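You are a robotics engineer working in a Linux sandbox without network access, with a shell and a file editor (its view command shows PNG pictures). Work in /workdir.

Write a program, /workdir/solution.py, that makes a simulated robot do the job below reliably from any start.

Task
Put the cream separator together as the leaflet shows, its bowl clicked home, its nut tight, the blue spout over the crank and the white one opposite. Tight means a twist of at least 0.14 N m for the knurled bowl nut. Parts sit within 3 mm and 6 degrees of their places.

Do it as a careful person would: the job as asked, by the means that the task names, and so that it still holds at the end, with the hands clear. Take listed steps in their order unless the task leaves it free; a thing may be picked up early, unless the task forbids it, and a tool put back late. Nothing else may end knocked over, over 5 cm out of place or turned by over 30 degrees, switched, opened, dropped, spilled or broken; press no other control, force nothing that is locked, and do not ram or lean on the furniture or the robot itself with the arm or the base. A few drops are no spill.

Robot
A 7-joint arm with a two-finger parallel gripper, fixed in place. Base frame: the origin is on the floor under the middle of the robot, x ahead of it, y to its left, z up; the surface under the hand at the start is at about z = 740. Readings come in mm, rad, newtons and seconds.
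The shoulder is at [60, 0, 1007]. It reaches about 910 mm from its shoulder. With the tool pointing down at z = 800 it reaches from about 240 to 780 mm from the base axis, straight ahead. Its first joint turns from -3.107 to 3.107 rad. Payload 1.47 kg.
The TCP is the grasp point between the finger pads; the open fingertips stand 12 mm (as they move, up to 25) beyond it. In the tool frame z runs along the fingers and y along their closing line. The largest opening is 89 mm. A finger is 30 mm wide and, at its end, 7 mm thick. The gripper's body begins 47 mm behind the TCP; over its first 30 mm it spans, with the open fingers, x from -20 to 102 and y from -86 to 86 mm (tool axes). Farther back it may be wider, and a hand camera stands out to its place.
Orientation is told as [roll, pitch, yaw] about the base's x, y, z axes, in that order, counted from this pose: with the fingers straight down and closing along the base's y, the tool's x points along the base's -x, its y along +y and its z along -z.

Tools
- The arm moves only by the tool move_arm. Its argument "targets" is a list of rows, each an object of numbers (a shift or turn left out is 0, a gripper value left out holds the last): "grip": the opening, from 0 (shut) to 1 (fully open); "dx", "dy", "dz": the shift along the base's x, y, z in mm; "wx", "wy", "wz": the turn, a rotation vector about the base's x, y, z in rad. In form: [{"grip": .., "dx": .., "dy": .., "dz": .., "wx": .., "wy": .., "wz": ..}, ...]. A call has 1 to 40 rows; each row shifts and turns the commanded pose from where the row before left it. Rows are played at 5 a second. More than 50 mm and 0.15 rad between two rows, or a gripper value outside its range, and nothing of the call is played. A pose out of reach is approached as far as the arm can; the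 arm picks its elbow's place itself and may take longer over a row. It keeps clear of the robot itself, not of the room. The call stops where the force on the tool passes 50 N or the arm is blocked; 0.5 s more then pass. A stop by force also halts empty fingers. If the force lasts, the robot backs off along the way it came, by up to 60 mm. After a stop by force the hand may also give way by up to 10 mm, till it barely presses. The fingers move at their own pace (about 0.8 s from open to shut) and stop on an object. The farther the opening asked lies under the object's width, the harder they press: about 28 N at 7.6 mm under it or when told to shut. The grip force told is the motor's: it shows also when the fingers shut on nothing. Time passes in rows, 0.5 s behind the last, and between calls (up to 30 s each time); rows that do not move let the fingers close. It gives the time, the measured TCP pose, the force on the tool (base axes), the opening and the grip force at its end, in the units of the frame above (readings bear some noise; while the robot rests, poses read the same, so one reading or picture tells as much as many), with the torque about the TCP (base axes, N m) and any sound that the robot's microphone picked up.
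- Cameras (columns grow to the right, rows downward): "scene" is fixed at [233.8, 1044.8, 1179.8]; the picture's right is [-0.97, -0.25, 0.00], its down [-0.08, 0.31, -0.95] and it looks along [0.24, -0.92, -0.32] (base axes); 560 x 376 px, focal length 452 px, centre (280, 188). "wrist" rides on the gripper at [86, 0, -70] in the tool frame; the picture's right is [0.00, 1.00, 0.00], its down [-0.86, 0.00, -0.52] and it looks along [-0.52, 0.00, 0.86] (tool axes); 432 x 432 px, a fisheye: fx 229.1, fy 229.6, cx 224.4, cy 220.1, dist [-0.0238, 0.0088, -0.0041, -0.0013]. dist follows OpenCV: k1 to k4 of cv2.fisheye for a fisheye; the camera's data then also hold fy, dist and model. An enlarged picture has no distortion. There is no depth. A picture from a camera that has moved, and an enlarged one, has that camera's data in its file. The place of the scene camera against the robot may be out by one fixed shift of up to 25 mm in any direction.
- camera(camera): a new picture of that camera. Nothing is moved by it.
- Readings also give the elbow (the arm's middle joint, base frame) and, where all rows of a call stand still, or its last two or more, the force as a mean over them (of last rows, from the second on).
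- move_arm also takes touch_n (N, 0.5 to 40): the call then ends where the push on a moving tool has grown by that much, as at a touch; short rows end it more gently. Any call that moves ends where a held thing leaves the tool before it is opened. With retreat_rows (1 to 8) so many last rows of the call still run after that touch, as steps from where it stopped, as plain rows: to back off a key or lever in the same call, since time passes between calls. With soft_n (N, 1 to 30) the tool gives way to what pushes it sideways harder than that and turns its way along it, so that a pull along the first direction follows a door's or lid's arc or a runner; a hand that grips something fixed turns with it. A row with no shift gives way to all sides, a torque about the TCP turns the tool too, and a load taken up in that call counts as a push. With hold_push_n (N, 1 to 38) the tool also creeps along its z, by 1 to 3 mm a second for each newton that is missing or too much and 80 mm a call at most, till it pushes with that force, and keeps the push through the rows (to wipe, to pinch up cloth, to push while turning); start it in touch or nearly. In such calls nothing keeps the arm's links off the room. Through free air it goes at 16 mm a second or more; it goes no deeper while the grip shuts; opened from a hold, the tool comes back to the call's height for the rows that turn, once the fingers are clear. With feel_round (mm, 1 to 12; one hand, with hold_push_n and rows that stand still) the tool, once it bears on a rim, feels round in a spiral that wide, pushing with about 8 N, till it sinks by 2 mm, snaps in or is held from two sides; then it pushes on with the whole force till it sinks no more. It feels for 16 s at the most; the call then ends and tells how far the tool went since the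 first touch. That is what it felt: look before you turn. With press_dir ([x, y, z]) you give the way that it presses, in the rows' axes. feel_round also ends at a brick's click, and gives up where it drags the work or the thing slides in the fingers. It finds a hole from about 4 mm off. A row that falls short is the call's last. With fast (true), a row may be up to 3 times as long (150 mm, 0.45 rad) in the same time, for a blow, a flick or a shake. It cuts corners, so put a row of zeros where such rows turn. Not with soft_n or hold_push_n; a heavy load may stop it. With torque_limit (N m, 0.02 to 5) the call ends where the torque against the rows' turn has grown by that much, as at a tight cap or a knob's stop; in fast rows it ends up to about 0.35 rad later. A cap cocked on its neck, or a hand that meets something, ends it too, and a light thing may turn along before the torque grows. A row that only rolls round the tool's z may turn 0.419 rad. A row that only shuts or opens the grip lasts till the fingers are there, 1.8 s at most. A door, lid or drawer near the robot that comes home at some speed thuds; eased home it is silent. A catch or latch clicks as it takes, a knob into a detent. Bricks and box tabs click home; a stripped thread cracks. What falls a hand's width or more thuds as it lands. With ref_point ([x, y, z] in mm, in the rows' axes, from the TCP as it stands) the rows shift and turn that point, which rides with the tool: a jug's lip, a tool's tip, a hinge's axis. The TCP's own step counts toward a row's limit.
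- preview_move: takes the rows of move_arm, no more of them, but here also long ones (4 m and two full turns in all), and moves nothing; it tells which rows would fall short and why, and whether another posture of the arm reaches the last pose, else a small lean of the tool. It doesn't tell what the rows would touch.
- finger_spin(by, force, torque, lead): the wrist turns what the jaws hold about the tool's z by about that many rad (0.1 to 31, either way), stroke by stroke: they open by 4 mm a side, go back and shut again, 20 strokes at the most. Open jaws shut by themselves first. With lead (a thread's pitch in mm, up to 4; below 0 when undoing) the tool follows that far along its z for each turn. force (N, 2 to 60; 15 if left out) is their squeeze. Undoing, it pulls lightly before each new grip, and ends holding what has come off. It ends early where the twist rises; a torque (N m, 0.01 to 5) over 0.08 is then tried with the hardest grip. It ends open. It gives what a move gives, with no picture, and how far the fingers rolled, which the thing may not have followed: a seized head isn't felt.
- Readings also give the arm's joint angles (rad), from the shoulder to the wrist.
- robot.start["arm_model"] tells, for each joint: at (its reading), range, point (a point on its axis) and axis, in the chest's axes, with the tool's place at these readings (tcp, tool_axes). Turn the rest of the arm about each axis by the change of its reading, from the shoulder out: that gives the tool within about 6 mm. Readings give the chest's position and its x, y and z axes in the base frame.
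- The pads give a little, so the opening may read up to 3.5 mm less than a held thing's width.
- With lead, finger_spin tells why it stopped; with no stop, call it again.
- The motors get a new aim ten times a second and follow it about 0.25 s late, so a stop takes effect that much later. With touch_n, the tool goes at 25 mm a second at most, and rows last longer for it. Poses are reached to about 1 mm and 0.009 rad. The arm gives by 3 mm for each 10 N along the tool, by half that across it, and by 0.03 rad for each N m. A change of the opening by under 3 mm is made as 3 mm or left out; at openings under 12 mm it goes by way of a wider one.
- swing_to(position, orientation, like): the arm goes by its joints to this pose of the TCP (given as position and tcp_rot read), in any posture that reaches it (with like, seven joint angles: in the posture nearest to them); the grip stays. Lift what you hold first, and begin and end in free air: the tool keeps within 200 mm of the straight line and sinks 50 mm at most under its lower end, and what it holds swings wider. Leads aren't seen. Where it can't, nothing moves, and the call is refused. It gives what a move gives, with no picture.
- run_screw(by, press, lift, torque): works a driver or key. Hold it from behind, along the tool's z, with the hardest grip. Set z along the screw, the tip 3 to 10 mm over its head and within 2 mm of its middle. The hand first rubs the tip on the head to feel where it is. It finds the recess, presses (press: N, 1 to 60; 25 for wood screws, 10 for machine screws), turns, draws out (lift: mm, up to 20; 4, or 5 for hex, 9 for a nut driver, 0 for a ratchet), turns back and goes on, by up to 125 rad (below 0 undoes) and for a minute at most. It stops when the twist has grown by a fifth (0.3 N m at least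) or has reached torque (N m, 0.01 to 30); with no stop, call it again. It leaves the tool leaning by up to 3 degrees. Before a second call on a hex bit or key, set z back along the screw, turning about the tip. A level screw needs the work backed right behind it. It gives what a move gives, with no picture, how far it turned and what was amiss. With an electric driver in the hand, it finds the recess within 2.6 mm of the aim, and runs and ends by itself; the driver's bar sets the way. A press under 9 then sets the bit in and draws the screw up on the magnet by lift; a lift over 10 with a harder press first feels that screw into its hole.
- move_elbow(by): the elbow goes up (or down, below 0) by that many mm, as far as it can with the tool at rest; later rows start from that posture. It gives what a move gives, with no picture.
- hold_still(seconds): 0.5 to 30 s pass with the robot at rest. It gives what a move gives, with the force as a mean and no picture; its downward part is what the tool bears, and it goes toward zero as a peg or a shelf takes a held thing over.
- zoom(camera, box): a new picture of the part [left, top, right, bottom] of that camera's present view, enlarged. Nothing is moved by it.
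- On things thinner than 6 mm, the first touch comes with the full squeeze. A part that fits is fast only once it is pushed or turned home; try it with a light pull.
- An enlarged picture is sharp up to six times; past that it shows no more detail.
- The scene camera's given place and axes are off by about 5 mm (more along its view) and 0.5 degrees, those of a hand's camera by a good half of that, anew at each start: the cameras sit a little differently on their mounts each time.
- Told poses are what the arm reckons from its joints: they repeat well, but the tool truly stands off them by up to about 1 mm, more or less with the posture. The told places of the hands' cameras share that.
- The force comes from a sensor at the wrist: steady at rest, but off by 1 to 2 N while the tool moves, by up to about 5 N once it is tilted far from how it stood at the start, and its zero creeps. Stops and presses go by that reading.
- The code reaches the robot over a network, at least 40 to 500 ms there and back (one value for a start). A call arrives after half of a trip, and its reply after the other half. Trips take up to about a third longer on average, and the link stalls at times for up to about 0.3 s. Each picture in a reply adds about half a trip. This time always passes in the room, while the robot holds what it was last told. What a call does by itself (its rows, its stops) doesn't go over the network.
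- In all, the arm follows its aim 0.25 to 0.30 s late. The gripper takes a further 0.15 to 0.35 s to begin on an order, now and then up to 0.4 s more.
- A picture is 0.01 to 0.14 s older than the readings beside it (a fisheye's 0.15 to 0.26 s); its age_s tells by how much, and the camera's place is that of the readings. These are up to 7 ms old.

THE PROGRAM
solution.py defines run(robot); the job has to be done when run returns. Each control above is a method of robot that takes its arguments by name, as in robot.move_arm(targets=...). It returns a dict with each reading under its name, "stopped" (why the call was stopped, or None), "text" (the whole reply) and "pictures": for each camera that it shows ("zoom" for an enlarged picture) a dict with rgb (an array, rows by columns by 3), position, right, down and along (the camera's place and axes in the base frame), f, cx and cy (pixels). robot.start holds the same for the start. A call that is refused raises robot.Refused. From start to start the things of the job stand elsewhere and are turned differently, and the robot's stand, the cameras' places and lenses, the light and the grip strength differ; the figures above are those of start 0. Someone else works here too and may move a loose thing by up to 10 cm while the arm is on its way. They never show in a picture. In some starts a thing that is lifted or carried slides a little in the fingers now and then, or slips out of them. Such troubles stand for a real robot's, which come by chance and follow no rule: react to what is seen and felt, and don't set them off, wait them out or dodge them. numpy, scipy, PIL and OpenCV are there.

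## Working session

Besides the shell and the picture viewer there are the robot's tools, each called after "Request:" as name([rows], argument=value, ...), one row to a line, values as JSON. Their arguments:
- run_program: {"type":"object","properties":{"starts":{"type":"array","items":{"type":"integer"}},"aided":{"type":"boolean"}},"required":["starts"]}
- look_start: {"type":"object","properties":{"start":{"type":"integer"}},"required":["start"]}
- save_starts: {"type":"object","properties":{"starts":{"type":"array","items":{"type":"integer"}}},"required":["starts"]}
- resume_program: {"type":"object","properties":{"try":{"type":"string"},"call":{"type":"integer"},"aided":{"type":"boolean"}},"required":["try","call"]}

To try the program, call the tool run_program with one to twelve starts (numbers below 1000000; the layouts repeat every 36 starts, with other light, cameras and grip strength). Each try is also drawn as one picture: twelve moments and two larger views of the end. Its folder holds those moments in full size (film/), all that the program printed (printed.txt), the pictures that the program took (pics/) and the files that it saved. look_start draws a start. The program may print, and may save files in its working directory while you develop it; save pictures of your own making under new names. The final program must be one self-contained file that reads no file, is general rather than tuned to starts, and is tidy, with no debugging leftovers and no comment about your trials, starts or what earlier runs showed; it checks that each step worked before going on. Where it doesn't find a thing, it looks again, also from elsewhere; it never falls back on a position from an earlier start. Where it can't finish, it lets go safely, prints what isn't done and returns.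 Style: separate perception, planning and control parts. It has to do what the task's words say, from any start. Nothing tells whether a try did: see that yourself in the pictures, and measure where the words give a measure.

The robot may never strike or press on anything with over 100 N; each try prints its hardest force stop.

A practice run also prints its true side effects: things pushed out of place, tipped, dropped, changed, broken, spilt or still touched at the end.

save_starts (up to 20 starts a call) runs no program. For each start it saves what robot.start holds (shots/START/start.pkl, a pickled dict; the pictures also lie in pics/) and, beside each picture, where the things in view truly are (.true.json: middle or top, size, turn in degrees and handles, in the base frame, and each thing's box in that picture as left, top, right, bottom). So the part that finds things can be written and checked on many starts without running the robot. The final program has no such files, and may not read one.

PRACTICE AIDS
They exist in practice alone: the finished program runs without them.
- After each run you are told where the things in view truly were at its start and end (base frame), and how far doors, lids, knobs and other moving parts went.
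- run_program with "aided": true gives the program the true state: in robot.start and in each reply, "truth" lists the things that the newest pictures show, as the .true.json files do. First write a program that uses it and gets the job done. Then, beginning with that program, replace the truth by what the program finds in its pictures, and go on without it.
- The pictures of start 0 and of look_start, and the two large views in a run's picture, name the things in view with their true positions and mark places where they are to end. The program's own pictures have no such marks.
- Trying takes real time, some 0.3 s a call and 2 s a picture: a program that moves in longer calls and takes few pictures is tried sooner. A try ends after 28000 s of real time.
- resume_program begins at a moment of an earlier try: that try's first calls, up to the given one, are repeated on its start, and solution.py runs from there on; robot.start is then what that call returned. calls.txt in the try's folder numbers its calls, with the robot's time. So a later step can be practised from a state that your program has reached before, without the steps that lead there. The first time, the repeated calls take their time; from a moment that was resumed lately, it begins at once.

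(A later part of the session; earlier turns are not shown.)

```bash
cd /workdir; ls; ls dev dev/src; cat dev/src/10_geometry.py dev/src/20_models.py
```

```text
dev
pics
runs
shots
solution.py
start0
dev:
base.py
cam0.npy
geo.py
kin_tmp.py
lib.py
measure.py
mont.py
src
vis_tmp.py

dev/src:
10_geometry.py
20_models.py
30_vision.py
40_survey.py
import math

import cv2
import numpy as np
from scipy.spatial.transform import Rotation

# ======================================================================== geometry
# Lengths are in mm, angles in rad, forces in N; places are in the robot's base frame.

UP = np.array([0.0, 0.0, 1.0])
TOOL_DOWN = np.diag([-1.0, 1.0, -1.0])


def turn(vector):
    return Rotation.from_rotvec(vector).as_matrix()


def turn_vector(matrix):
    return Rotation.from_matrix(matrix).as_rotvec()


def unit(v):
    return v / np.maximum(np.linalg.norm(v, axis=-1, keepdims=True), 1e-9)


def level(angle):
    """The horizontal unit vector of this bearing."""
    return np.array([math.cos(angle), math.sin(angle), 0.0])


def bearing(v):
    return math.atan2(v[1], v[0])


def wrap(angle):
    return (angle + math.pi) % (2 * math.pi) - math.pi


def apart(a, b):
    """The horizontal distance between two places."""
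    return math.hypot(a[0] - b[0], a[1] - b[1])


def turn_onto(a, b):
    """The least rotation that brings the unit vector a onto b."""
    axis = np.cross(a, b)
    if np.linalg.norm(axis) < 1e-9 and a @ b < 0:
        axis = np.cross(a, [0.6, 0.8, 0.0])
    return turn(unit(axis) * math.atan2(np.linalg.norm(np.cross(a, b)), a @ b))


class Pose:
    """A rigid placement: the origin p and the axes R (as columns)."""

    def __init__(self, p, R=None):
        self.p = np.array(p, float)
        self.R = np.eye(3) if R is None else np.array(R, float)

    def __matmul__(self, other):
        return Pose(self.p + self.R @ other.p, self.R @ other.R)

    def inverse(self):
        return Pose(-self.R.T @ self.p, self.R.T)

    def apply(self, points):
        return np.asarray(points, float) @ self.R.T + self.p

    def shifted(self, by):
        return Pose(self.p + by, self.R)

    @property
    def axis(self):
        return self.R[:, 2]

    @property
    def tilt(self):
        return math.acos(np.clip(self.R[2, 2], -1, 1))


def tool_axes(heading):
    """The tool pointing down, with its x (the camera's side) along this bearing."""
    return turn(UP * (heading + math.pi)) @ TOOL_DOWN


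def lean(toward, angle):
    """The rotation that swings downward fingers toward this bearing."""
    return turn(-angle * level(toward + math.pi / 2))


# ======================================================================== the things

class Shape:
    """A turned part. Its profile runs from the foot up the outside and down the inside, as rows
    (radius, height, whether that rim shows as an edge, colour of the face that follows).
    Attachments are other shapes fixed to it, each with its pose."""

    def __init__(self, rows, attachments=()):
        self.profile = np.array([row[:2] for row in rows] + [rows[0][:2]], float)
        self.rims = [i for i, row in enumerate(rows) if row[2]]
        self.colours = [row[3] for row in rows]
        self.attachments = attachments
        self.radius, self.height = self.profile.max(0)

    def hides(self, points, eye):
        """Which points the part itself hides from the eye (all in the part's frame)."""
        start, along = self.profile[:-1], np.diff(self.profile, axis=0)
        length = np.linalg.norm(along, axis=1)
        along = along / length[:, None]
        nr, nz = along[:, 1] + 1e-4, -along[:, 0]
        p, d = points[:, None], unit(eye - points)[:, None]
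        h = nr * start[:, 0] + nz * (start[:, 1] - p[..., 2])
        a = nr ** 2 * (d[..., :2] ** 2).sum(-1) - (nz * d[..., 2]) ** 2 + 1e-18
        b = nr ** 2 * (p[..., :2] * d[..., :2]).sum(-1) + h * nz * d[..., 2]
        c = nr ** 2 * (p[..., :2] ** 2).sum(-1) - h ** 2
        root = np.sqrt(np.maximum(b * b - a * c, 0))
        hidden = np.zeros(len(points), bool)
        for t in ((root - b) / a, (-root - b) / a):
            hit = p + t[..., None] * d
            r, z = np.hypot(hit[..., 0], hit[..., 1]) - start[:, 0], hit[..., 2] - start[:, 1]
            s = r * along[:, 0] + z * along[:, 1]
            hidden |= ((t > 0.8) & (s >= 0) & (s <= length) & (np.abs(r * nr + z * nz) < 0.02)).any(1)
        return hidden

    def edges(self, eye, step):
        """Points and tangents along the rims and the side outlines that the eye sees."""
        points, tangents = [np.zeros((0, 3))], [np.zeros((0, 3))]
        for r, z in self.profile[self.rims]:
            a = np.linspace(0, 2 * math.pi, int(np.clip(2 * math.pi * r / step, 16, 180 / step)), endpoint=False)
            points.append(np.c_[r * np.cos(a), r * np.sin(a), np.full(len(a), z)])
            tangents.append(np.c_[-np.sin(a), np.cos(a), 0 * a])
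        for (r0, z0), (r1, z1) in zip(self.profile[:-1], self.profile[1:]):
            if z1 - z0 < 5 or min(r0, r1) == 0:
                continue
            cosine = (r0 + (eye[2] - z0) * (r1 - r0) / (z1 - z0)) / max(math.hypot(eye[0], eye[1]), 1e-6)
            if abs(cosine) < 0.9:
                count = int(np.clip((z1 - z0) / step * math.hypot(*unit(eye)[:2]), 1, 24))
                share = (np.arange(count)[:, None] + 0.5) / count
                for side in (-1, 1):
                    out = level(bearing(eye) + side * math.acos(cosine))
                    low, high = r0 * out + z0 * UP, r1 * out + z1 * UP
                    points.append(low + share * (high - low))
                    tangents.append(np.tile(unit(high - low), (count, 1)))
        for shape, pose in self.attachments:
            p, t = shape.edges(pose.inverse().apply(eye), step)
            points.append(pose.apply(p))
            tangents.append(t @ pose.R.T)
        points, tangents = np.vstack(points), np.vstack(tangents)
        seen = ~self.hides(points, eye)
        return points[seen], tangents[seen]

    def patches(self, eye):
        """Points spread over the coloured faces that the eye sees, by colour."""
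        found = {}
        for (r0, z0), (r1, z1), colour in zip(self.profile[:-1], self.profile[1:], self.colours):
            if colour:
                i = np.arange(12)
                share = 0.2 + 0.6 * i / 11
                r = r0 + share * (r1 - r0)
                points = np.c_[r * np.cos(2.4 * i), r * np.sin(2.4 * i), z0 + share * (z1 - z0)]
                found.setdefault(colour, []).append(points)
        for shape, pose in self.attachments:
            for colour, points in shape.patches(pose.inverse().apply(eye)).items():
                found.setdefault(colour, []).append(pose.apply(points))
        found = {colour: np.vstack(points) for colour, points in found.items()}
        found = {colour: points[~self.hides(points, eye)] for colour, points in found.items()}
        return {colour: points for colour, points in found.items() if len(points)}

    def lowest(self, R):
        """How far the part reaches under its origin when it is turned by R."""
        r, z = self.profile.T
        return float(np.max(r * math.hypot(R[2, 0], R[2, 1]) - z * R[2, 2]))


def rod(start, end, radii, colour):
    """An attachment: a plain rod between two points of a part."""
    start, end = np.array(start, float), np.array(end, float)
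    length = float(np.linalg.norm(end - start))
    shape = Shape([(0, 0, 0, None), (radii[0], 0, 0, colour), (radii[1], length, 0, None), (0, length, 0, None)])
    return shape, Pose(start, turn_onto(UP, unit(end - start)))


BOLT = Shape([(0, 0, 0, None), (4.5, 0, 0, None), (4.5, 1.5, 1, "steel"), (0, 1.5, 0, None)])
BODY_ROWS = [(0, 10, 0, None), (45, 10, 0, None), (33, 30, 0, None), (33, 90, 0, None), (56, 107.5, 0, "red"),
             (56, 135, 1, None), (53.3, 135, 1, None), (52, 134, 0, "red"), (52, 115, 0, "red"), (11, 115, 0, None),
             (11, 123, 1, None), (5, 123, 0, None), (5, 139, 1, None), (3, 141, 1, None), (0, 141, 0, None)]
WHITE_ROWS = [(50, 0, 0, None), (51, 7.5, 0, None), (56, 7.5, 1, "white"), (56, 45.7, 1, "white"), (53, 46, 0, None),
              (51.9, 44.6, 1, None), (52, 29, 0, None), (48, 29, 0, "white"), (31.1, 47.4, 1, None),
              (31, 45, 0, None), (46, 27, 0, None), (46, 0, 0, None)]
BLUE_ROWS = [(50, 0, 0, None), (51, 7.5, 0, None), (56, 7.5, 1, "blue"), (56.1, 33, 1, None), (53.2, 33.2, 1, None),
             (52, 32, 1, "blue"), (52, 12, 0, None), (48, 12, 0, "blue"), (23.3, 29.4, 1, None), (23.2, 27, 0, None),
             (46, 10, 0, None), (46, 0, 0, None)]

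SHAPES = {
    "body": Shape(BODY_ROWS),
    "base": Shape([(5.3, 0, 0, None), (36, 0, 1, None), (36, 10, 1, "steel"), (29.5, 10, 0, None),
                   (29.5, 14, 1, "steel"), (9, 14, 0, None), (9, 66, 1, None), (8, 67, 1, None), (4, 67, 0, None),
                   (4, 82, 0, None), (3, 83, 1, None), (0, 83, 0, None), (0, 19, 0, None), (5.3, 19, 0, None)]),
    "ring": Shape([(35, 0, 1, None), (35, 3, 1, "orange"), (30.1, 3, 1, None), (30.1, 0, 0, None)]),
    "carrier": Shape([(26, 0, 0, None), (26, 2.5, 1, "steel"), (16.5, 12, 1, "steel"), (12.5, 12, 0, None),
                      (12.5, 41.5, 0, None), (11.2, 44, 1, None), (9.5, 44, 1, None), (9.5, 0, 0, None)]),
    "disc": Shape([(27, 0, 0, None), (27, 1.5, 1, "steel"), (16.5, 12, 1, "steel"), (13.9, 12, 1, None),
                   (13.2, 11.2, 0, None), (13.2, 9.5, 0, None), (16, 9.5, 0, None), (25.5, 0, 0, None)]),
    "top disc": Shape([(27, 0, 0, None), (27, 1.5, 1, "brass"), (16.5, 12, 1, None), (15.5, 12, 0, "brass"),
                       (15.5, 25, 1, None), (13.1, 25, 1, None), (13.1, 9.5, 0, None), (16, 9.5, 0, None),
                       (25.5, 0, 0, None)]),
    "hood": Shape([(34, 0, 1, None), (34, 31.6, 1, "steel"), (19.4, 46.1, 1, None), (19.4, 57.1, 1, "steel"),
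                   (9.6, 57.1, 1, None), (9.6, 52, 0, None), (17, 52, 0, None), (17, 45, 0, None), (31, 31, 0, None),
                   (31, 0, 0, None)]),
    "nut": Shape([(12, 0, 0, None), (12, 2.5, 0, None), (15.6, 2.5, 1, "brass"), (15.6, 14.5, 1, "brass"),
                  (4.25, 14.5, 1, None), (4.25, 0, 0, None)]),
    "white spout": Shape(WHITE_ROWS),
    "blue spout": Shape(BLUE_ROWS),
    "chamber": Shape([(50, 0, 0, None), (51, 7, 0, None), (56, 7, 0, None), (56, 10.2, 1, "steel"),
                      (43.8, 10.2, 0, None), (43.8, 47.2, 1, None), (41, 47.2, 1, None), (40, 46.2, 1, None),
                      (40, 23.2, 0, "steel"), (2.7, 23.2, 1, None), (2.7, 20, 0, None), (46, 7, 0, None)]),
    "float": Shape([(0, 0, 0, None), (30, 0, 0, None), (35, 2, 0, None), (35, 6.2, 1, "brass"), (6.5, 9, 0, None),
                    (6.5, 20.2, 1, None), (5.5, 21.2, 1, None), (0, 21.2, 0, None)]),
    "tank": Shape([(7, 0, 0, None), (39, 0, 0, None), (39, 8, 0, None), (46, 9, 0, None), (72.6, 39.2, 1, None),
                   (79.3, 87, 1, None), (77.5, 88, 0, None), (75, 88, 1, "steel"), (69, 40, 0, "steel"),
                   (44, 12, 1, None), (10.9, 12, 0, None), (10.9, 32, 1, None), (7.9, 32, 1, None), (7, 30, 0, None)]),
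    "plug": Shape([(0, 0, 0, None), (5.8, 0, 0, None), (5.8, 22, 0, "brass"), (5.8, 88, 0, None), (10.8, 88, 1, "black"),
                   (10.8, 100.7, 1, None), (8, 105, 0, "black"), (0, 105, 0, None)]),
    "jug": Shape([(0, 0, 0, None), (50, 0, 1, "white"), (55, 170, 1, None), (52, 170, 1, "white"), (47, 5, 0, None)]),
}

# The same things with what shows how they are turned: the crank and the tubes lie along their x.
MARKED = {
    "body": Shape(BODY_ROWS, [(BOLT, Pose([x, y, 9.5])) for x in (-56, 56) for y in (-46, 46)]
                  + [rod((58, 0, 65), (84, 0, 65), (8, 8), "black")]),
    "white spout": Shape(WHITE_ROWS, [rod((58, 0, 36), (124, 0, 34), (9, 7), "white")]),
    "blue spout": Shape(BLUE_ROWS, [rod((58, 0, 20), (124, 0, 15), (8, 6), "blue")]),
}

# How high over the table a part's foot is while it waits on its peg or stand.
REST_HEIGHT = {"ring": 12.0, "disc": 25.0, "top disc": 25.0, "plug": 12.0}
TABLE_Z = 740.0
DISC_COUNT = 7
```

```bash
cd /workdir; cat dev/src/30_vision.py dev/src/40_survey.py
```

```text
# ======================================================================== perception: pictures and fits

MOUNT = Pose([86.0, 0.0, -70.0], Rotation.from_matrix(
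    np.array([[0, 1, 0], [-0.8555, 0, -0.5178], [-0.5178, 0, 0.8555]]).T).as_matrix())


def finger_reach(gap):
    """How far the fingertips stand beyond the TCP; they swing forward as they shut."""
    return math.sqrt(55.0 ** 2 - (gap / 2 - 9.0) ** 2) - 30.0


def sample(image, uv):
    flat = uv.reshape(-1, 2).astype(np.float32)
    block = np.zeros((len(flat) // 256 + 1, 256, 2), np.float32)
    block.reshape(-1, 2)[:len(flat)] = flat
    values = cv2.remap(image, block, None, cv2.INTER_LINEAR, borderMode=cv2.BORDER_REPLICATE)
    return values.reshape(-1, *image.shape[2:])[:len(flat)].reshape(uv.shape[:-1] + image.shape[2:])


def ramp(values, low, high):
    return np.clip((values - low) / (high - low), 0, 1)


class Rig:
    """What is known of the wrist camera: the fixed offset of its told poses from the arm's,
    how it really sits on its mount, and how the table's wood looks to it."""

    def __init__(self):
        self.offsets = []
        self.seat = Pose([0, 0, 0])
        self.woods = []

    def note(self, told, tool):
        expected = tool @ MOUNT
        self.offsets.append(np.r_[told.p - expected.p, turn_vector(told.R @ expected.R.T)])

    def mount_pose(self, told):
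        offset = np.mean(self.offsets, axis=0)
        return Pose(told.p - offset[:3], turn(-offset[3:]) @ told.R)


class Picture:
    """An undistorted picture of the wrist camera (whose x is right, y down and z along)."""

    def __init__(self, data, rig, tool, gap):
        self.rgb, self.rig, self.gap = np.asarray(data["rgb"]), rig, gap
        self.f, self.centre = data["f"], np.array([data["cx"], data["cy"]]) - 0.5
        axes = np.array([data["right"], data["down"], data["along"]], float).T
        self.told = Pose(data["position"], Rotation.from_matrix(axes).as_matrix())
        rig.note(self.told, tool)
        self.place()
        self.tone = cv2.GaussianBlur(np.sqrt(self.rgb.astype(np.float32) + 8), (0, 0), 0.9)
        self.cache = {}

    def place(self):
        """Sets the camera's and the tool's pose by the rig's present calibration."""
        mount = self.rig.mount_pose(self.told)
        self.camera, self.tool = mount @ self.rig.seat, mount @ MOUNT.inverse()

    def project(self, points, camera=None):
        camera = camera or self.camera
        local = (points - camera.p) @ camera.R
        return self.centre + self.f * local[..., :2] / np.maximum(local[..., 2:], 1e-3)

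    def normals(self, points, tangents):
        along = unit(self.project(points + 0.1 * tangents) - self.project(points))
        return np.stack([-along[..., 1], along[..., 0]], -1)

    def scale(self, point):
        """Pixels for each mm at this place."""
        return self.f / max((point - self.camera.p) @ self.camera.axis, 1.0)

    def shows(self, points):
        """Which points lie inside the picture and not behind a finger."""
        uv = self.project(points)
        seen = ((uv > 3) & (uv < np.array(self.rgb.shape[1::-1]) - 4)).all(-1)
        into_tool = self.tool.inverse()
        start, eye = into_tool.apply(points), into_tool.apply(self.camera.p)
        tip, half = finger_reach(self.gap), self.gap / 2
        ray = eye - start + 1e-9
        for side in (-1, 1):
            for outer, end in ((half + 9, tip + 0.5), (half + 24, tip - 30)):
                a = (np.array([-16, side * (half - 0.3), -60]) - start) / ray
                b = (np.array([16, side * outer, end]) - start) / ray
                seen &= np.maximum(np.minimum(a, b).max(-1), 0) > np.maximum(a, b).min(-1)
        return seen

    def grain(self, blur):
        """Where thin edges lie and how they run (as cos and sin of twice their normal's angle)."""
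        blur = round(max(blur, 1.0) * 2) / 2
        if "edges" not in self.cache:
            gx, gy = cv2.Sobel(self.tone, -1, 1, 0) / 8, cv2.Sobel(self.tone, -1, 0, 1) / 8
            field = np.dstack([(gx * gx - gy * gy).sum(2), (2 * gx * gy).sum(2)])
            power = np.linalg.norm(field, axis=2) + 1e-9
            ridge = (power / cv2.dilate(power, np.ones((3, 3)))) ** 2
            self.cache["edges"] = field * (ridge / (power + 0.15 ** 2))[..., None]
        if blur not in self.cache:
            self.cache[blur] = cv2.GaussianBlur(self.cache["edges"], (0, 0), blur) * (1.6 * blur)
        return self.cache[blur]

    def tints(self):
        """Each pixel's log ratios red/green and blue/green, and its log brightness."""
        if "tints" not in self.cache:
            light = np.log(cv2.GaussianBlur(self.rgb.astype(np.float32), (0, 0), 1.0) + 6)
            self.cache["tints"] = np.dstack([light[..., 0] - light[..., 1], light[..., 2] - light[..., 1],
                                             light.max(2)])
        return self.cache["tints"]

    def colour(self, name):
        """How well each pixel goes with a named colour (0 to 1), judged against the table's wood."""
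        if name not in self.cache:
            red, blue, light = np.moveaxis(self.tints() - np.median(self.rig.woods, axis=0), 2, 0)
            neutral = ramp(blue - red, 0.08, 0.2) * ramp(blue - red, 1.0, 0.75)
            rules = {
                "steel": lambda: neutral * ramp(light, -1.9, -1.5),
                "white": lambda: neutral * ramp(light, -0.35, -0.1),
                "black": lambda: ramp(light, -0.7, -1.1) * ramp(blue - red, -0.2, 0.0),
                "blue": lambda: ramp(blue - red, 0.7, 1.0),
                "brass": lambda: ramp(blue, -0.35, -0.6) * ramp(red + 0.8 * blue, 0.2, 0.0),
                "orange": lambda: ramp(red, 0.3, 0.5) * ramp(blue, -0.05, -0.2) * ramp(red + 0.8 * blue, -0.1, 0.1),
                "red": lambda: ramp(red, 0.2, 0.4) * ramp(blue, -0.15, 0.05),
                "wood": lambda: ramp(np.hypot(red, blue), 0.14, 0.07),
            }
            self.cache[name] = rules[name]().astype(np.float32)
        return self.cache[name]

    def nearest_edges(self, points, tangents, spread):
        """For each model point: the likeliest edge point across it, the normal, and how clear that edge is."""
        uv, normal = self.project(points), self.normals(points, tangents)
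        along = normal[:, ::-1] * [1, -1]
        steps = np.arange(-int(2.5 * spread + 3), int(2.5 * spread + 3) + 1)
        line = uv[:, None] + steps[:, None] * normal[:, None]
        tone = sum(sample(self.tone, line + k * along[:, None]) for k in (-2, 0, 2)) / 3
        slope = np.linalg.norm(tone[:, 2:] - tone[:, :-2], axis=2) / 2
        middle = slope[:, 1:-1]
        worth = ((middle >= slope[:, :-2]) & (middle > slope[:, 2:])) * middle / (middle + 0.15)
        worth = worth * np.exp(-0.5 * (steps[2:-2] / spread) ** 2)
        best = worth.argmax(1)
        a, b, c = (slope[np.arange(len(best)), best + k] for k in range(3))
        offset = steps[best + 2] + np.clip(0.5 * (a - c) / np.minimum(a - 2 * b + c, -1e-6), -0.5, 0.5)
        return uv + offset[:, None] * normal, normal, (worth.max(1) > 0) * b ** 2 / (b ** 2 + 0.1 ** 2)


def edge_model(shape, pose, picture, step):
    """The edges of a part at this pose that its own body does not hide, in the base frame."""
    points, tangents = shape.edges(pose.inverse().apply(picture.camera.p), step)
    return pose.apply(points), tangents @ pose.R.T


def match(shape, pose, shifts, pictures, tolerance):
    """For each shift of the pose: how well the part's edges and its colours agree with the pictures,
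    and how many pictures' worth of it is in view."""
    edge, colour, edge_count, colour_count = np.zeros((4, len(shifts)))
    for picture in pictures:
        if not picture.shows(pose.apply([0, 0, shape.height / 2]) + shifts).any() and len(pictures) > 1:
            continue
        points, tangents = edge_model(shape, pose, picture, 4.0)
        if len(points) < 10:
            continue
        nx, ny = picture.normals(points, tangents).T
        moved = points + shifts[:, None]
        seen = picture.shows(moved)
        grain = sample(picture.grain(tolerance * picture.scale(pose.p)), picture.project(moved))
        agreement = np.clip(grain[..., 0] * (nx * nx - ny * ny) + grain[..., 1] * 2 * nx * ny, -1, 1)
        edge += (agreement * seen).mean(1)
        edge_count += seen.mean(1)
        patches = shape.patches(pose.inverse().apply(picture.camera.p))
        for name, spots in patches.items():
            moved = pose.apply(spots) + shifts[:, None]
            seen = picture.shows(moved)
            colour += (sample(picture.colour(name), picture.project(moved)) * seen).mean(1) / len(patches)
            colour_count += seen.mean(1) / len(patches)
    colour = np.where(colour_count > 0.05, colour / np.maximum(colour_count, 0.05), 0.5)
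    return edge / np.maximum(edge_count, 0.8), colour, edge_count


def square(reach, step):
    """Horizontal shifts on a grid."""
    line = np.arange(-reach, reach + step / 2, step)
    return np.stack(np.meshgrid(line, line, [0.0]), -1).reshape(-1, 3)


def best_shift(shape, pose, shifts, pictures, tolerance):
    """The best of the shifted poses, and its score."""
    edge, colour, _ = match(shape, pose, shifts, pictures, tolerance)
    score = edge * (0.25 + 0.75 * colour)
    return pose.shifted(shifts[score.argmax()]), float(score.max())


def solve_edges(residuals, weights, x, slack, scale):
    """One robust step for parameters x that are expected within their slack of zero."""
    free = np.flatnonzero(slack)
    r = residuals(x)
    jacobian = np.array([(residuals(x + np.eye(len(x))[k] * slack[k] * 1e-3) - r) * 1e3 for k in free]).T
    step = np.zeros(len(free))
    for _ in range(6):
        w = weights / (1 + ((r + jacobian @ step) / scale) ** 2) / (2 * scale) ** 2
        step = -np.linalg.solve(jacobian.T @ (jacobian * w[:, None]) + np.eye(len(free)),
                                jacobian.T @ (w * r) + x[free] / slack[free])
    x = x.copy()
    x[free] += step * slack[free]
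    return x


def observe(shape, pose, picture, spread):
    """Model points (in the part's frame) with the picture's edges that are nearest to them."""
    points, tangents = edge_model(shape, pose, picture, 1.5)
    seen = picture.shows(points)
    points, tangents = points[seen], tangents[seen]
    return (pose.inverse().apply(points),) + picture.nearest_edges(points, tangents, spread)


def fit(shape, pose, pictures, slack, reach=1.5):
    """Refines a pose on the pictures' edges. Slack holds how far it may be off (three shifts, three turns);
    reach is how far edges are looked for. Gives the pose and the share of the edges that were found."""
    slack, pivot = np.array(slack, float), pose.apply([0, 0, shape.height / 2])

    def moved(x):
        rotation = turn(x[3:])
        return Pose(pivot + x[:3] + rotation @ (pose.p - pivot), rotation @ pose.R)

    def residuals(x):
        at = moved(x)
        return np.concatenate([((picture.project(at.apply(local)) - found) * normal).sum(1)
                               for picture, (local, found, normal, _) in zip(pictures, seen)])

    x = np.zeros(6)
    widest = max(reach * np.median([picture.scale(pivot) for picture in pictures]), 2.0)
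    for spread in np.geomspace(widest, 1.5, 5):
        seen = [observe(shape, moved(x), picture, spread) for picture in pictures]
        weights = np.concatenate([entry[3] for entry in seen])
        if len(weights) < 20:
            return pose, 0.0
        x = solve_edges(residuals, weights, x, slack, 0.5 * spread)
    return moved(x), float(np.mean(weights * np.exp(-0.5 * (residuals(x) / 1.3) ** 2)))


def calibrate(rig, shape, pose, pictures):
    """Finds how the camera sits on its mount from pictures of one upright thing, taken from several sides.
    Gives that thing's pose and the share of its edges that were found."""
    mounts = [rig.mount_pose(picture.told) for picture in pictures]
    slack = np.r_[20, 20, 1.0, 3, 3, 3, [0.005] * 3, [0.12] * (3 * len(pictures))]

    def cameras(x):
        seat = Pose(x[3:6], turn(x[6:9]))
        return [(mount @ seat).shifted(x[9 + 3 * k:12 + 3 * k]) for k, mount in enumerate(mounts)]

    def residuals(x):
        return np.concatenate([((picture.project(pose.apply(local) + x[:3], camera) - found) * normal).sum(1)
                               for picture, camera, (local, found, normal, _) in zip(pictures, cameras(x), seen)])

    x = np.zeros(len(slack))
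    seen = []
    for picture in pictures:
        alone, _ = best_shift(shape, pose, square(12, 1.0), [picture], 0.7)
        alone, _ = fit(shape, alone, [picture], [5, 5, 5, 0, 0, 0])
        seen.append(observe(shape, alone, picture, 1.5))
    for spread in (12, 4, 2, 1.5, 1.5):
        weights = np.concatenate([entry[3] for entry in seen])
        x = solve_edges(residuals, weights, x, slack, 0.5 * spread)
        if spread < 4:
            for picture, camera in zip(pictures, cameras(x)):
                picture.camera = camera
            seen = [observe(shape, pose.shifted(x[:3]), picture, spread) for picture in pictures]
    weights = np.concatenate([entry[3] for entry in seen])
    rig.seat = Pose(x[3:6], turn(x[6:9]))
    return pose.shifted(x[:3]), float(np.mean(weights * np.exp(-0.5 * (residuals(x) / 1.3) ** 2)))


# ======================================================================== perception: finding things on the table

def work_area(step):
    """Places on the table that the arm can serve."""
    x, y = np.meshgrid(np.arange(220, 960, step), np.arange(-720, 760, step))
    return np.c_[x.ravel(), y.ravel(), np.full(x.size, TABLE_Z)]


def learn_wood(picture):
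    """Notes the commonest tint over the work area, which is the bare table's."""
    places = work_area(6.0)
    places = places[picture.shows(places) & (places[:, 0] > 340) & (np.abs(places[:, 1]) < 560)]
    tints = sample(picture.tints(), picture.project(places))
    warm = tints[(tints[:, 0] - tints[:, 1] > 0.15) & (tints[:, 2] > 4.2)]
    if len(warm) > 300:
        picture.rig.woods.append(np.median(warm, axis=0))


def resting(shape, R, floor, place):
    """The pose of a part that is turned by R and rests at the floor's height, its middle over this place."""
    middle = R @ [0, 0, shape.height / 2]
    return Pose([place[0] - middle[0], place[1] - middle[1], floor + shape.lowest(R)], R)


def likely_places(shape, floor, pictures, places):
    """Those of the places where the pictures show an upright part's main colour."""
    colour, spots = next(iter(shape.patches(np.array([0, 0, 1000.0])).items()))
    if "black" in shape.colours and shape.radius < 20:
        colour, spots = "black", shape.patches(np.array([0, 0, 1000.0]))["black"]
    spots = spots[::max(1, len(spots) // 8)] + UP * (floor - TABLE_Z)
    best = np.zeros(len(places))
    for picture in pictures:
        near = np.flatnonzero(picture.shows(places + spots.mean(0)))
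        uv = picture.project(places[near, None] + spots)
        best[near] = np.maximum(best[near], sample(picture.colour(colour), uv).mean(1))
    return places[best > 0.6]


def search(shape, turns, floor, pictures, places, step):
    """Scores a part in each of the turns at the places; gives the local best poses with their scores."""
    found = []
    cells = np.floor(places[:, :2] / 70).astype(int)
    for cell in np.unique(cells, axis=0):
        members = places[(cells == cell).all(1)]
        middle = members.mean(0)
        scored = [best_shift(shape, resting(shape, R, floor, middle), members - middle, pictures, 0.6 * step)
                  for R in turns]
        found.append(max(scored, key=lambda entry: entry[1]))
    peaks = []
    for pose, score in sorted(found, key=lambda entry: -entry[1]):
        if score > 0.05 and len(peaks) < 16 and all(apart(pose.p, other.p) > 15 for other, _ in peaks):
            peaks.append(best_shift(shape, pose, square(step + 1, 1.0), pictures, 1.0))
    return sorted(peaks, key=lambda entry: -entry[1])
```

```bash
cd /workdir; cat dev/lib.py dev/kin_tmp.py; cat /tmp/t.py; cat solution.py | tail -60
```

```text
import glob,pickle,json,time
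for _f in sorted(glob.glob('/workdir/dev/src/[0-8]*.py')): exec(compile(open(_f).read(),_f,'exec'))
from PIL import Image
np.set_printoptions(precision=2,suppress=True,linewidth=200)
def tile(ims,out='/tmp/m.png',cols=4,sc=1):
    ims=[cv2.resize(i,None,fx=sc,fy=sc,interpolation=cv2.INTER_AREA) for i in ims] if sc!=1 else ims
    H=max(i.shape[0] for i in ims);W=max(i.shape[1] for i in ims)
    M=np.zeros((H*((len(ims)+cols-1)//cols),W*cols,3),np.uint8)
    for k,i in enumerate(ims): M[k//cols*H:k//cols*H+i.shape[0],k%cols*W:k%cols*W+i.shape[1]]=i
    Image.fromarray(M).save(out)
def draw(pic,items,text=''):
    im=pic.rgb.copy()
    for k,(shape,pose) in enumerate(items):
        P,T=edge_model(shape,pose,pic,2.5)
        for (u,v) in pic.project(P[pic.shows(P)]): cv2.circle(im,(int(u*16),int(v*16)),12,[(0,255,0),(255,0,255),(0,255,255)][k%3],-1,cv2.LINE_AA,4)
    cv2.putText(im,text,(4,16),cv2.FONT_HERSHEY_SIMPLEX,0.5,(255,255,0),1,cv2.LINE_AA)
    return im
def loadlog(run,tag=None):
    log=pickle.load(open(f'/workdir/runs/{run}/log.pkl','rb')); rig=Rig()
    pics=[Picture(l['pic'],rig,Pose(l['p'],l['R']),l['gap']) for l in log]
    for p,l in zip(pics,log): p.place(); p.tag=l['tag']
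    return rig,pics
def truth(s):
    T={}
    for f in glob.glob(f'/workdir/shots/{s%36}/pics/*.true.json'):
        for t in json.load(open(f))['things']: T[(t['name'],tuple(t['centre']))]=t
    nm={'bowl ring':'ring','disc carrier':'carrier','separator disc':'disc','bowl hood':'hood','skim milk spout':'white spout','cream spout':'blue spout','float chamber':'chamber','milk float':'float','milk tank':'tank'}
    out=[]
    for t in T.values():
        c=np.array(t['centre']); n=nm.get(t['name'],t['name'])
        if 'spout' in n: c=c+34.5*level(math.radians(t['yaw']))*(1 if n[0]=='w' else -1)
        out.append((n,c,t))
    return out
import math, pickle
import numpy as np, cv2
from scipy.spatial.transform import Rotation
DOWN=np.diag([-1.,1.,-1.])
def rotvec(v): return Rotation.from_rotvec(v).as_matrix()
def rot_of(rpy): return Rotation.from_euler('xyz',rpy).as_matrix()@DOWN
def rpy_of(R): return Rotation.from_matrix(R@DOWN).as_euler('xyz')
class Kin:
    def __init__(s,start):
        m=start['arm_model']; c=np.array(start['chest position'])
        s.at=np.array(m['at']); s.lim=np.array(m['range']); s.pt=np.array(m['point'])+c
        s.ax=np.array(m['axis']); s.ax/=np.linalg.norm(s.ax,axis=1)[:,None]
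        s.p0=np.array(m['tcp'])+c; s.R0=np.array(m['tool_axes']).T; s.sh=s.pt[1]
    def fk(s,q):
        R=np.eye(3);t=np.zeros(3);P=[];A=[]
        for pt,ax,d in zip(s.pt,s.ax,q-s.at):
            P.append(R@pt+t);A.append(R@ax); T=rotvec(ax*d); t=t+R@(pt-T@pt); R=R@T
        return R@s.p0+t,R@s.R0,np.array(P),np.array(A)
    def ik(s,p,R):
        az=math.atan2(p[1]-s.sh[1],p[0]-s.sh[0]); hd=math.atan2(R[1,0],R[0,0])
        q=np.array([az,0.3,0,1.6,0,1.3,(az-hd+math.pi)%(2*math.pi)-math.pi]); fr=[0,1,3,4,5,6]
        for _ in range(40):
            pp,RR,P,A=s.fk(q); e=np.r_[p-pp,300*Rotation.from_matrix(R@RR.T).as_rotvec()]
            if np.linalg.norm(e)<0.5: return q if np.all(q>s.lim[:,0]+.05) and np.all(q<s.lim[:,1]-.05) and q[3]>0.6 else None
            J=np.c_[np.cross(A,pp-P),300*A].T[:,fr]
            d=np.linalg.solve(J.T@J+100*np.eye(6),J.T@e); q[fr]+=d*min(1,0.5/np.abs(d).max())
        return None
def tool(heading,lean=0,az=0):
    c,s_=math.cos(heading),math.sin(heading)
    R=np.array([[c,s_,0],[s_,-c,0],[0,0,-1]])
    return rotvec(lean*np.array([math.sin(az),-math.cos(az),0]))@R
CAM=np.array([86.,0,-70]); CAX=np.array([[0,1,0],[-0.8555,0,-0.5178],[-0.5178,0,0.8555]])
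class A:
    def __init__(s,robot):
        s.r=robot; s.k=Kin(robot.start); s.up(robot.start); s.cp,s.cR=s.p,s.R; s.log=[]
    def up(s,r):
        s.last=r; s.p=np.array(r['position'],float); s.R=rot_of(r['tcp_rot']); return r
    def swing(s,p,R):
        p=np.array(p,float); q=s.k.ik(p,R)
        if q is None: print('unreach',p); return None
        r=s.up(s.r.swing_to(position=[float(v) for v in p],orientation=[float(v) for v in rpy_of(R)],like=[float(v) for v in q])); s.cp,s.cR=p,R; return r
    def go(s,p=None,R=None,grip=None,step=45,astep=0.14,hold=0,**kw):
        p=s.cp if p is None else np.array(p,float); R=s.cR if R is None else R
        d=p-s.cp; w=Rotation.from_matrix(R@s.cR.T).as_rotvec()
        n=max(1,int(math.ceil(max(np.linalg.norm(d)/step,np.linalg.norm(w)/astep))))
        row={k:float(v/n) for k,v in zip(('dx','dy','dz','wx','wy','wz'),np.r_[d,w])}
        if grip is not None: row['grip']=float(grip)
        r=s.up(s.r.move_arm(targets=[dict(row) for _ in range(n)]+[{'dx':0.}]*hold,**kw))
        if r['stopped'] and 'row' in r['stopped']:
            f=np.clip((s.p-s.cp)@d/max(d@d,1e-9),0,1); s.cp=s.cp+f*d; s.cR=rotvec(w*f)@s.cR
        else: s.cp,s.cR=p,R
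        return r
    def proj(s,P):
        c=(np.atleast_2d(P)-s.p-s.R@CAM)@s.R@CAX.T; pic=s.r.start['pictures'].get('wrist') or dict(f=229.1,fy=229.6,cx=224.4,cy=220.1,dist=[-0.0238,0.0088,-0.0041,-0.0013])
        r=np.hypot(c[:,0],c[:,1])+1e-9; th=np.arctan2(r,c[:,2]); k=pic['dist']
        td=th*(1+k[0]*th**2+k[1]*th**4+k[2]*th**6+k[3]*th**8)
        return np.c_[pic['cx']+pic['f']*td*c[:,0]/r,pic['cy']+pic['fy']*td*c[:,1]/r]
    def zoom(s,box,tag):
        pic=s.r.zoom(camera='wrist',box=[int(round(b)) for b in box])['pictures']['zoom']
        s.log.append(dict(tag=tag,pic=dict(pic),p=s.p,R=s.R,q=s.last['joint angles'],gap=s.last['finger_gap'])); return pic
    def zoom_at(s,P,rad,tag):
        uv=s.proj(P)[0]; h=max(36,229*rad/np.linalg.norm(np.array(P)-s.p-s.R@CAM))
        uv=np.clip(uv,h,432-h)
        return s.zoom([uv[0]-h,uv[1]-h,uv[0]+h,uv[1]+h],tag)
    def save(s): pickle.dump(s.log,open('log.pkl','wb'))
def short(tag,r):
    if r: print(tag,'t',r['time'],r['position'],r['tcp_rot'],'F',r['ft_force'],'T',r['torque'],'gap',r['finger_gap'],r['grasp_force'],'q',r['joint angles'],(r['stopped'] or '')[:70],{k:v for k,v in r.items() if 'sound' in k or 'hear' in k})
exec(open('dev/lib.py').read())
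import sys
for s in map(int,sys.argv[1:]):
    rig,pics=loadlog(f'008_start{s}'); t0=time.time()
    for p in pics: learn_wood(p)
    print('start',s,np.median(rig.woods,0),np.std(rig.woods,0)); T=truth(s)
    for n,sh in SHAPES.items():
        fl=TABLE_Z+REST_HEIGHT.get(n,0); pl=likely_places(sh,fl,pics,work_area(4.0))
        r=search(sh,[np.eye(3)],fl,pics,pl,4.0)
        def lab(p):
            m=min(T,key=lambda t:apart(t[1],p.p)); return ('*' if m[0]==n else m[0][:4])+'%.0f'%apart(m[1],p.p) if apart(m[1],p.p)<45 else '%d,%d'%tuple(p.p[:2])
        print(' ',n,len(pl),' '.join('%.2f(%s)'%(sc,lab(p)) for p,sc in r[:9 if n=='disc' else 3]))
    print(time.time()-t0)
        for pt,ax,d in zip(s.pt,s.ax,q-s.at):
            P.append(R@pt+t);A.append(R@ax); T=rotvec(ax*d); t=t+R@(pt-T@pt); R=R@T
        return R@s.p0+t,R@s.R0,np.array(P),np.array(A)
    def ik(s,p,R):
        az=math.atan2(p[1]-s.sh[1],p[0]-s.sh[0]); hd=math.atan2(R[1,0],R[0,0])
        q=np.array([az,0.3,0,1.6,0,1.3,(az-hd+math.pi)%(2*math.pi)-math.pi]); fr=[0,1,3,4,5,6]
        for _ in range(40):
            pp,RR,P,A=s.fk(q); e=np.r_[p-pp,300*Rotation.from_matrix(R@RR.T).as_rotvec()]
            if np.linalg.norm(e)<0.5: return q if np.all(q>s.lim[:,0]+.05) and np.all(q<s.lim[:,1]-.05) and q[3]>0.6 else None
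            J=np.c_[np.cross(A,pp-P),300*A].T[:,fr]
            d=np.linalg.solve(J.T@J+100*np.eye(6),J.T@e); q[fr]+=d*min(1,0.5/np.abs(d).max())
        return None
def tool(heading,lean=0,az=0):
    c,s_=math.cos(heading),math.sin(heading)
    R=np.array([[c,s_,0],[s_,-c,0],[0,0,-1]])
    return rotvec(lean*np.array([math.sin(az),-math.cos(az),0]))@R
CAM=np.array([86.,0,-70]); CAX=np.array([[0,1,0],[-0.8555,0,-0.5178],[-0.5178,0,0.8555]])
class A:
    def __init__(s,robot):
        s.r=robot; s.k=Kin(robot.start); s.up(robot.start); s.cp,s.cR=s.p,s.R; s.log=[]
    def up(s,r):
        s.last=r; s.p=np.array(r['position'],float); s.R=rot_of(r['tcp_rot']); return r
    def swing(s,p,R):
        p=np.array(p,float); q=s.k.ik(p,R)
        if q is None: print('unreach',p); return None
        r=s.up(s.r.swing_to(position=[float(v) for v in p],orientation=[float(v) for v in rpy_of(R)],like=[float(v) for v in q])); s.cp,s.cR=p,R; return r
    def go(s,p=None,R=None,grip=None,step=45,astep=0.14,hold=0,**kw):
        p=s.cp if p is None else np.array(p,float); R=s.cR if R is None else R
        d=p-s.cp; w=Rotation.from_matrix(R@s.cR.T).as_rotvec()
        n=max(1,int(math.ceil(max(np.linalg.norm(d)/step,np.linalg.norm(w)/astep))))
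        row={k:float(v/n) for k,v in zip(('dx','dy','dz','wx','wy','wz'),np.r_[d,w])}
        if grip is not None: row['grip']=float(grip)
        r=s.up(s.r.move_arm(targets=[dict(row) for _ in range(n)]+[{'dx':0.}]*hold,**kw))
        if r['stopped'] and 'row' in r['stopped']:
            f=np.clip((s.p-s.cp)@d/max(d@d,1e-9),0,1); s.cp=s.cp+f*d; s.cR=rotvec(w*f)@s.cR
        else: s.cp,s.cR=p,R
        return r
    def proj(s,P):
        c=(np.atleast_2d(P)-s.p-s.R@CAM)@s.R@CAX.T; pic=s.r.start['pictures'].get('wrist') or dict(f=229.1,fy=229.6,cx=224.4,cy=220.1,dist=[-0.0238,0.0088,-0.0041,-0.0013])
        r=np.hypot(c[:,0],c[:,1])+1e-9; th=np.arctan2(r,c[:,2]); k=pic['dist']
        td=th*(1+k[0]*th**2+k[1]*th**4+k[2]*th**6+k[3]*th**8)
        return np.c_[pic['cx']+pic['f']*td*c[:,0]/r,pic['cy']+pic['fy']*td*c[:,1]/r]
    def zoom(s,box,tag):
        pic=s.r.zoom(camera='wrist',box=[int(round(b)) for b in box])['pictures']['zoom']
        s.log.append(dict(tag=tag,pic=dict(pic),p=s.p,R=s.R,q=s.last['joint angles'],gap=s.last['finger_gap'])); return pic
    def zoom_at(s,P,rad,tag):
        uv=s.proj(P)[0]; h=max(36,229*rad/np.linalg.norm(np.array(P)-s.p-s.R@CAM))
        uv=np.clip(uv,h,432-h)
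        return s.zoom([uv[0]-h,uv[1]-h,uv[0]+h,uv[1]+h],tag)
    def save(s): pickle.dump(s.log,open('log.pkl','wb'))
def short(tag,r):
    if r: print(tag,'t',r['time'],r['position'],r['tcp_rot'],'F',r['ft_force'],'T',r['torque'],'gap',r['finger_gap'],r['grasp_force'],'q',r['joint angles'],(r['stopped'] or '')[:70],{k:v for k,v in r.items() if 'sound' in k or 'hear' in k})
def run(robot):
    a=A(robot)
    V=[(az,640,0.54,1050) for az in (-0.85,-0.5,-0.17,0.17,0.55,0.95)]
    N=[(az,430,0.3,1070) for az in (0.95,0.48,0,-0.45,-0.9)]
    for az,r,l,z in N+V:
        a.swing([60+r*math.cos(az),r*math.sin(az),z],tool(az,l,az))
        a.zoom([114,85,334,305],'ov')
    a.save()
```

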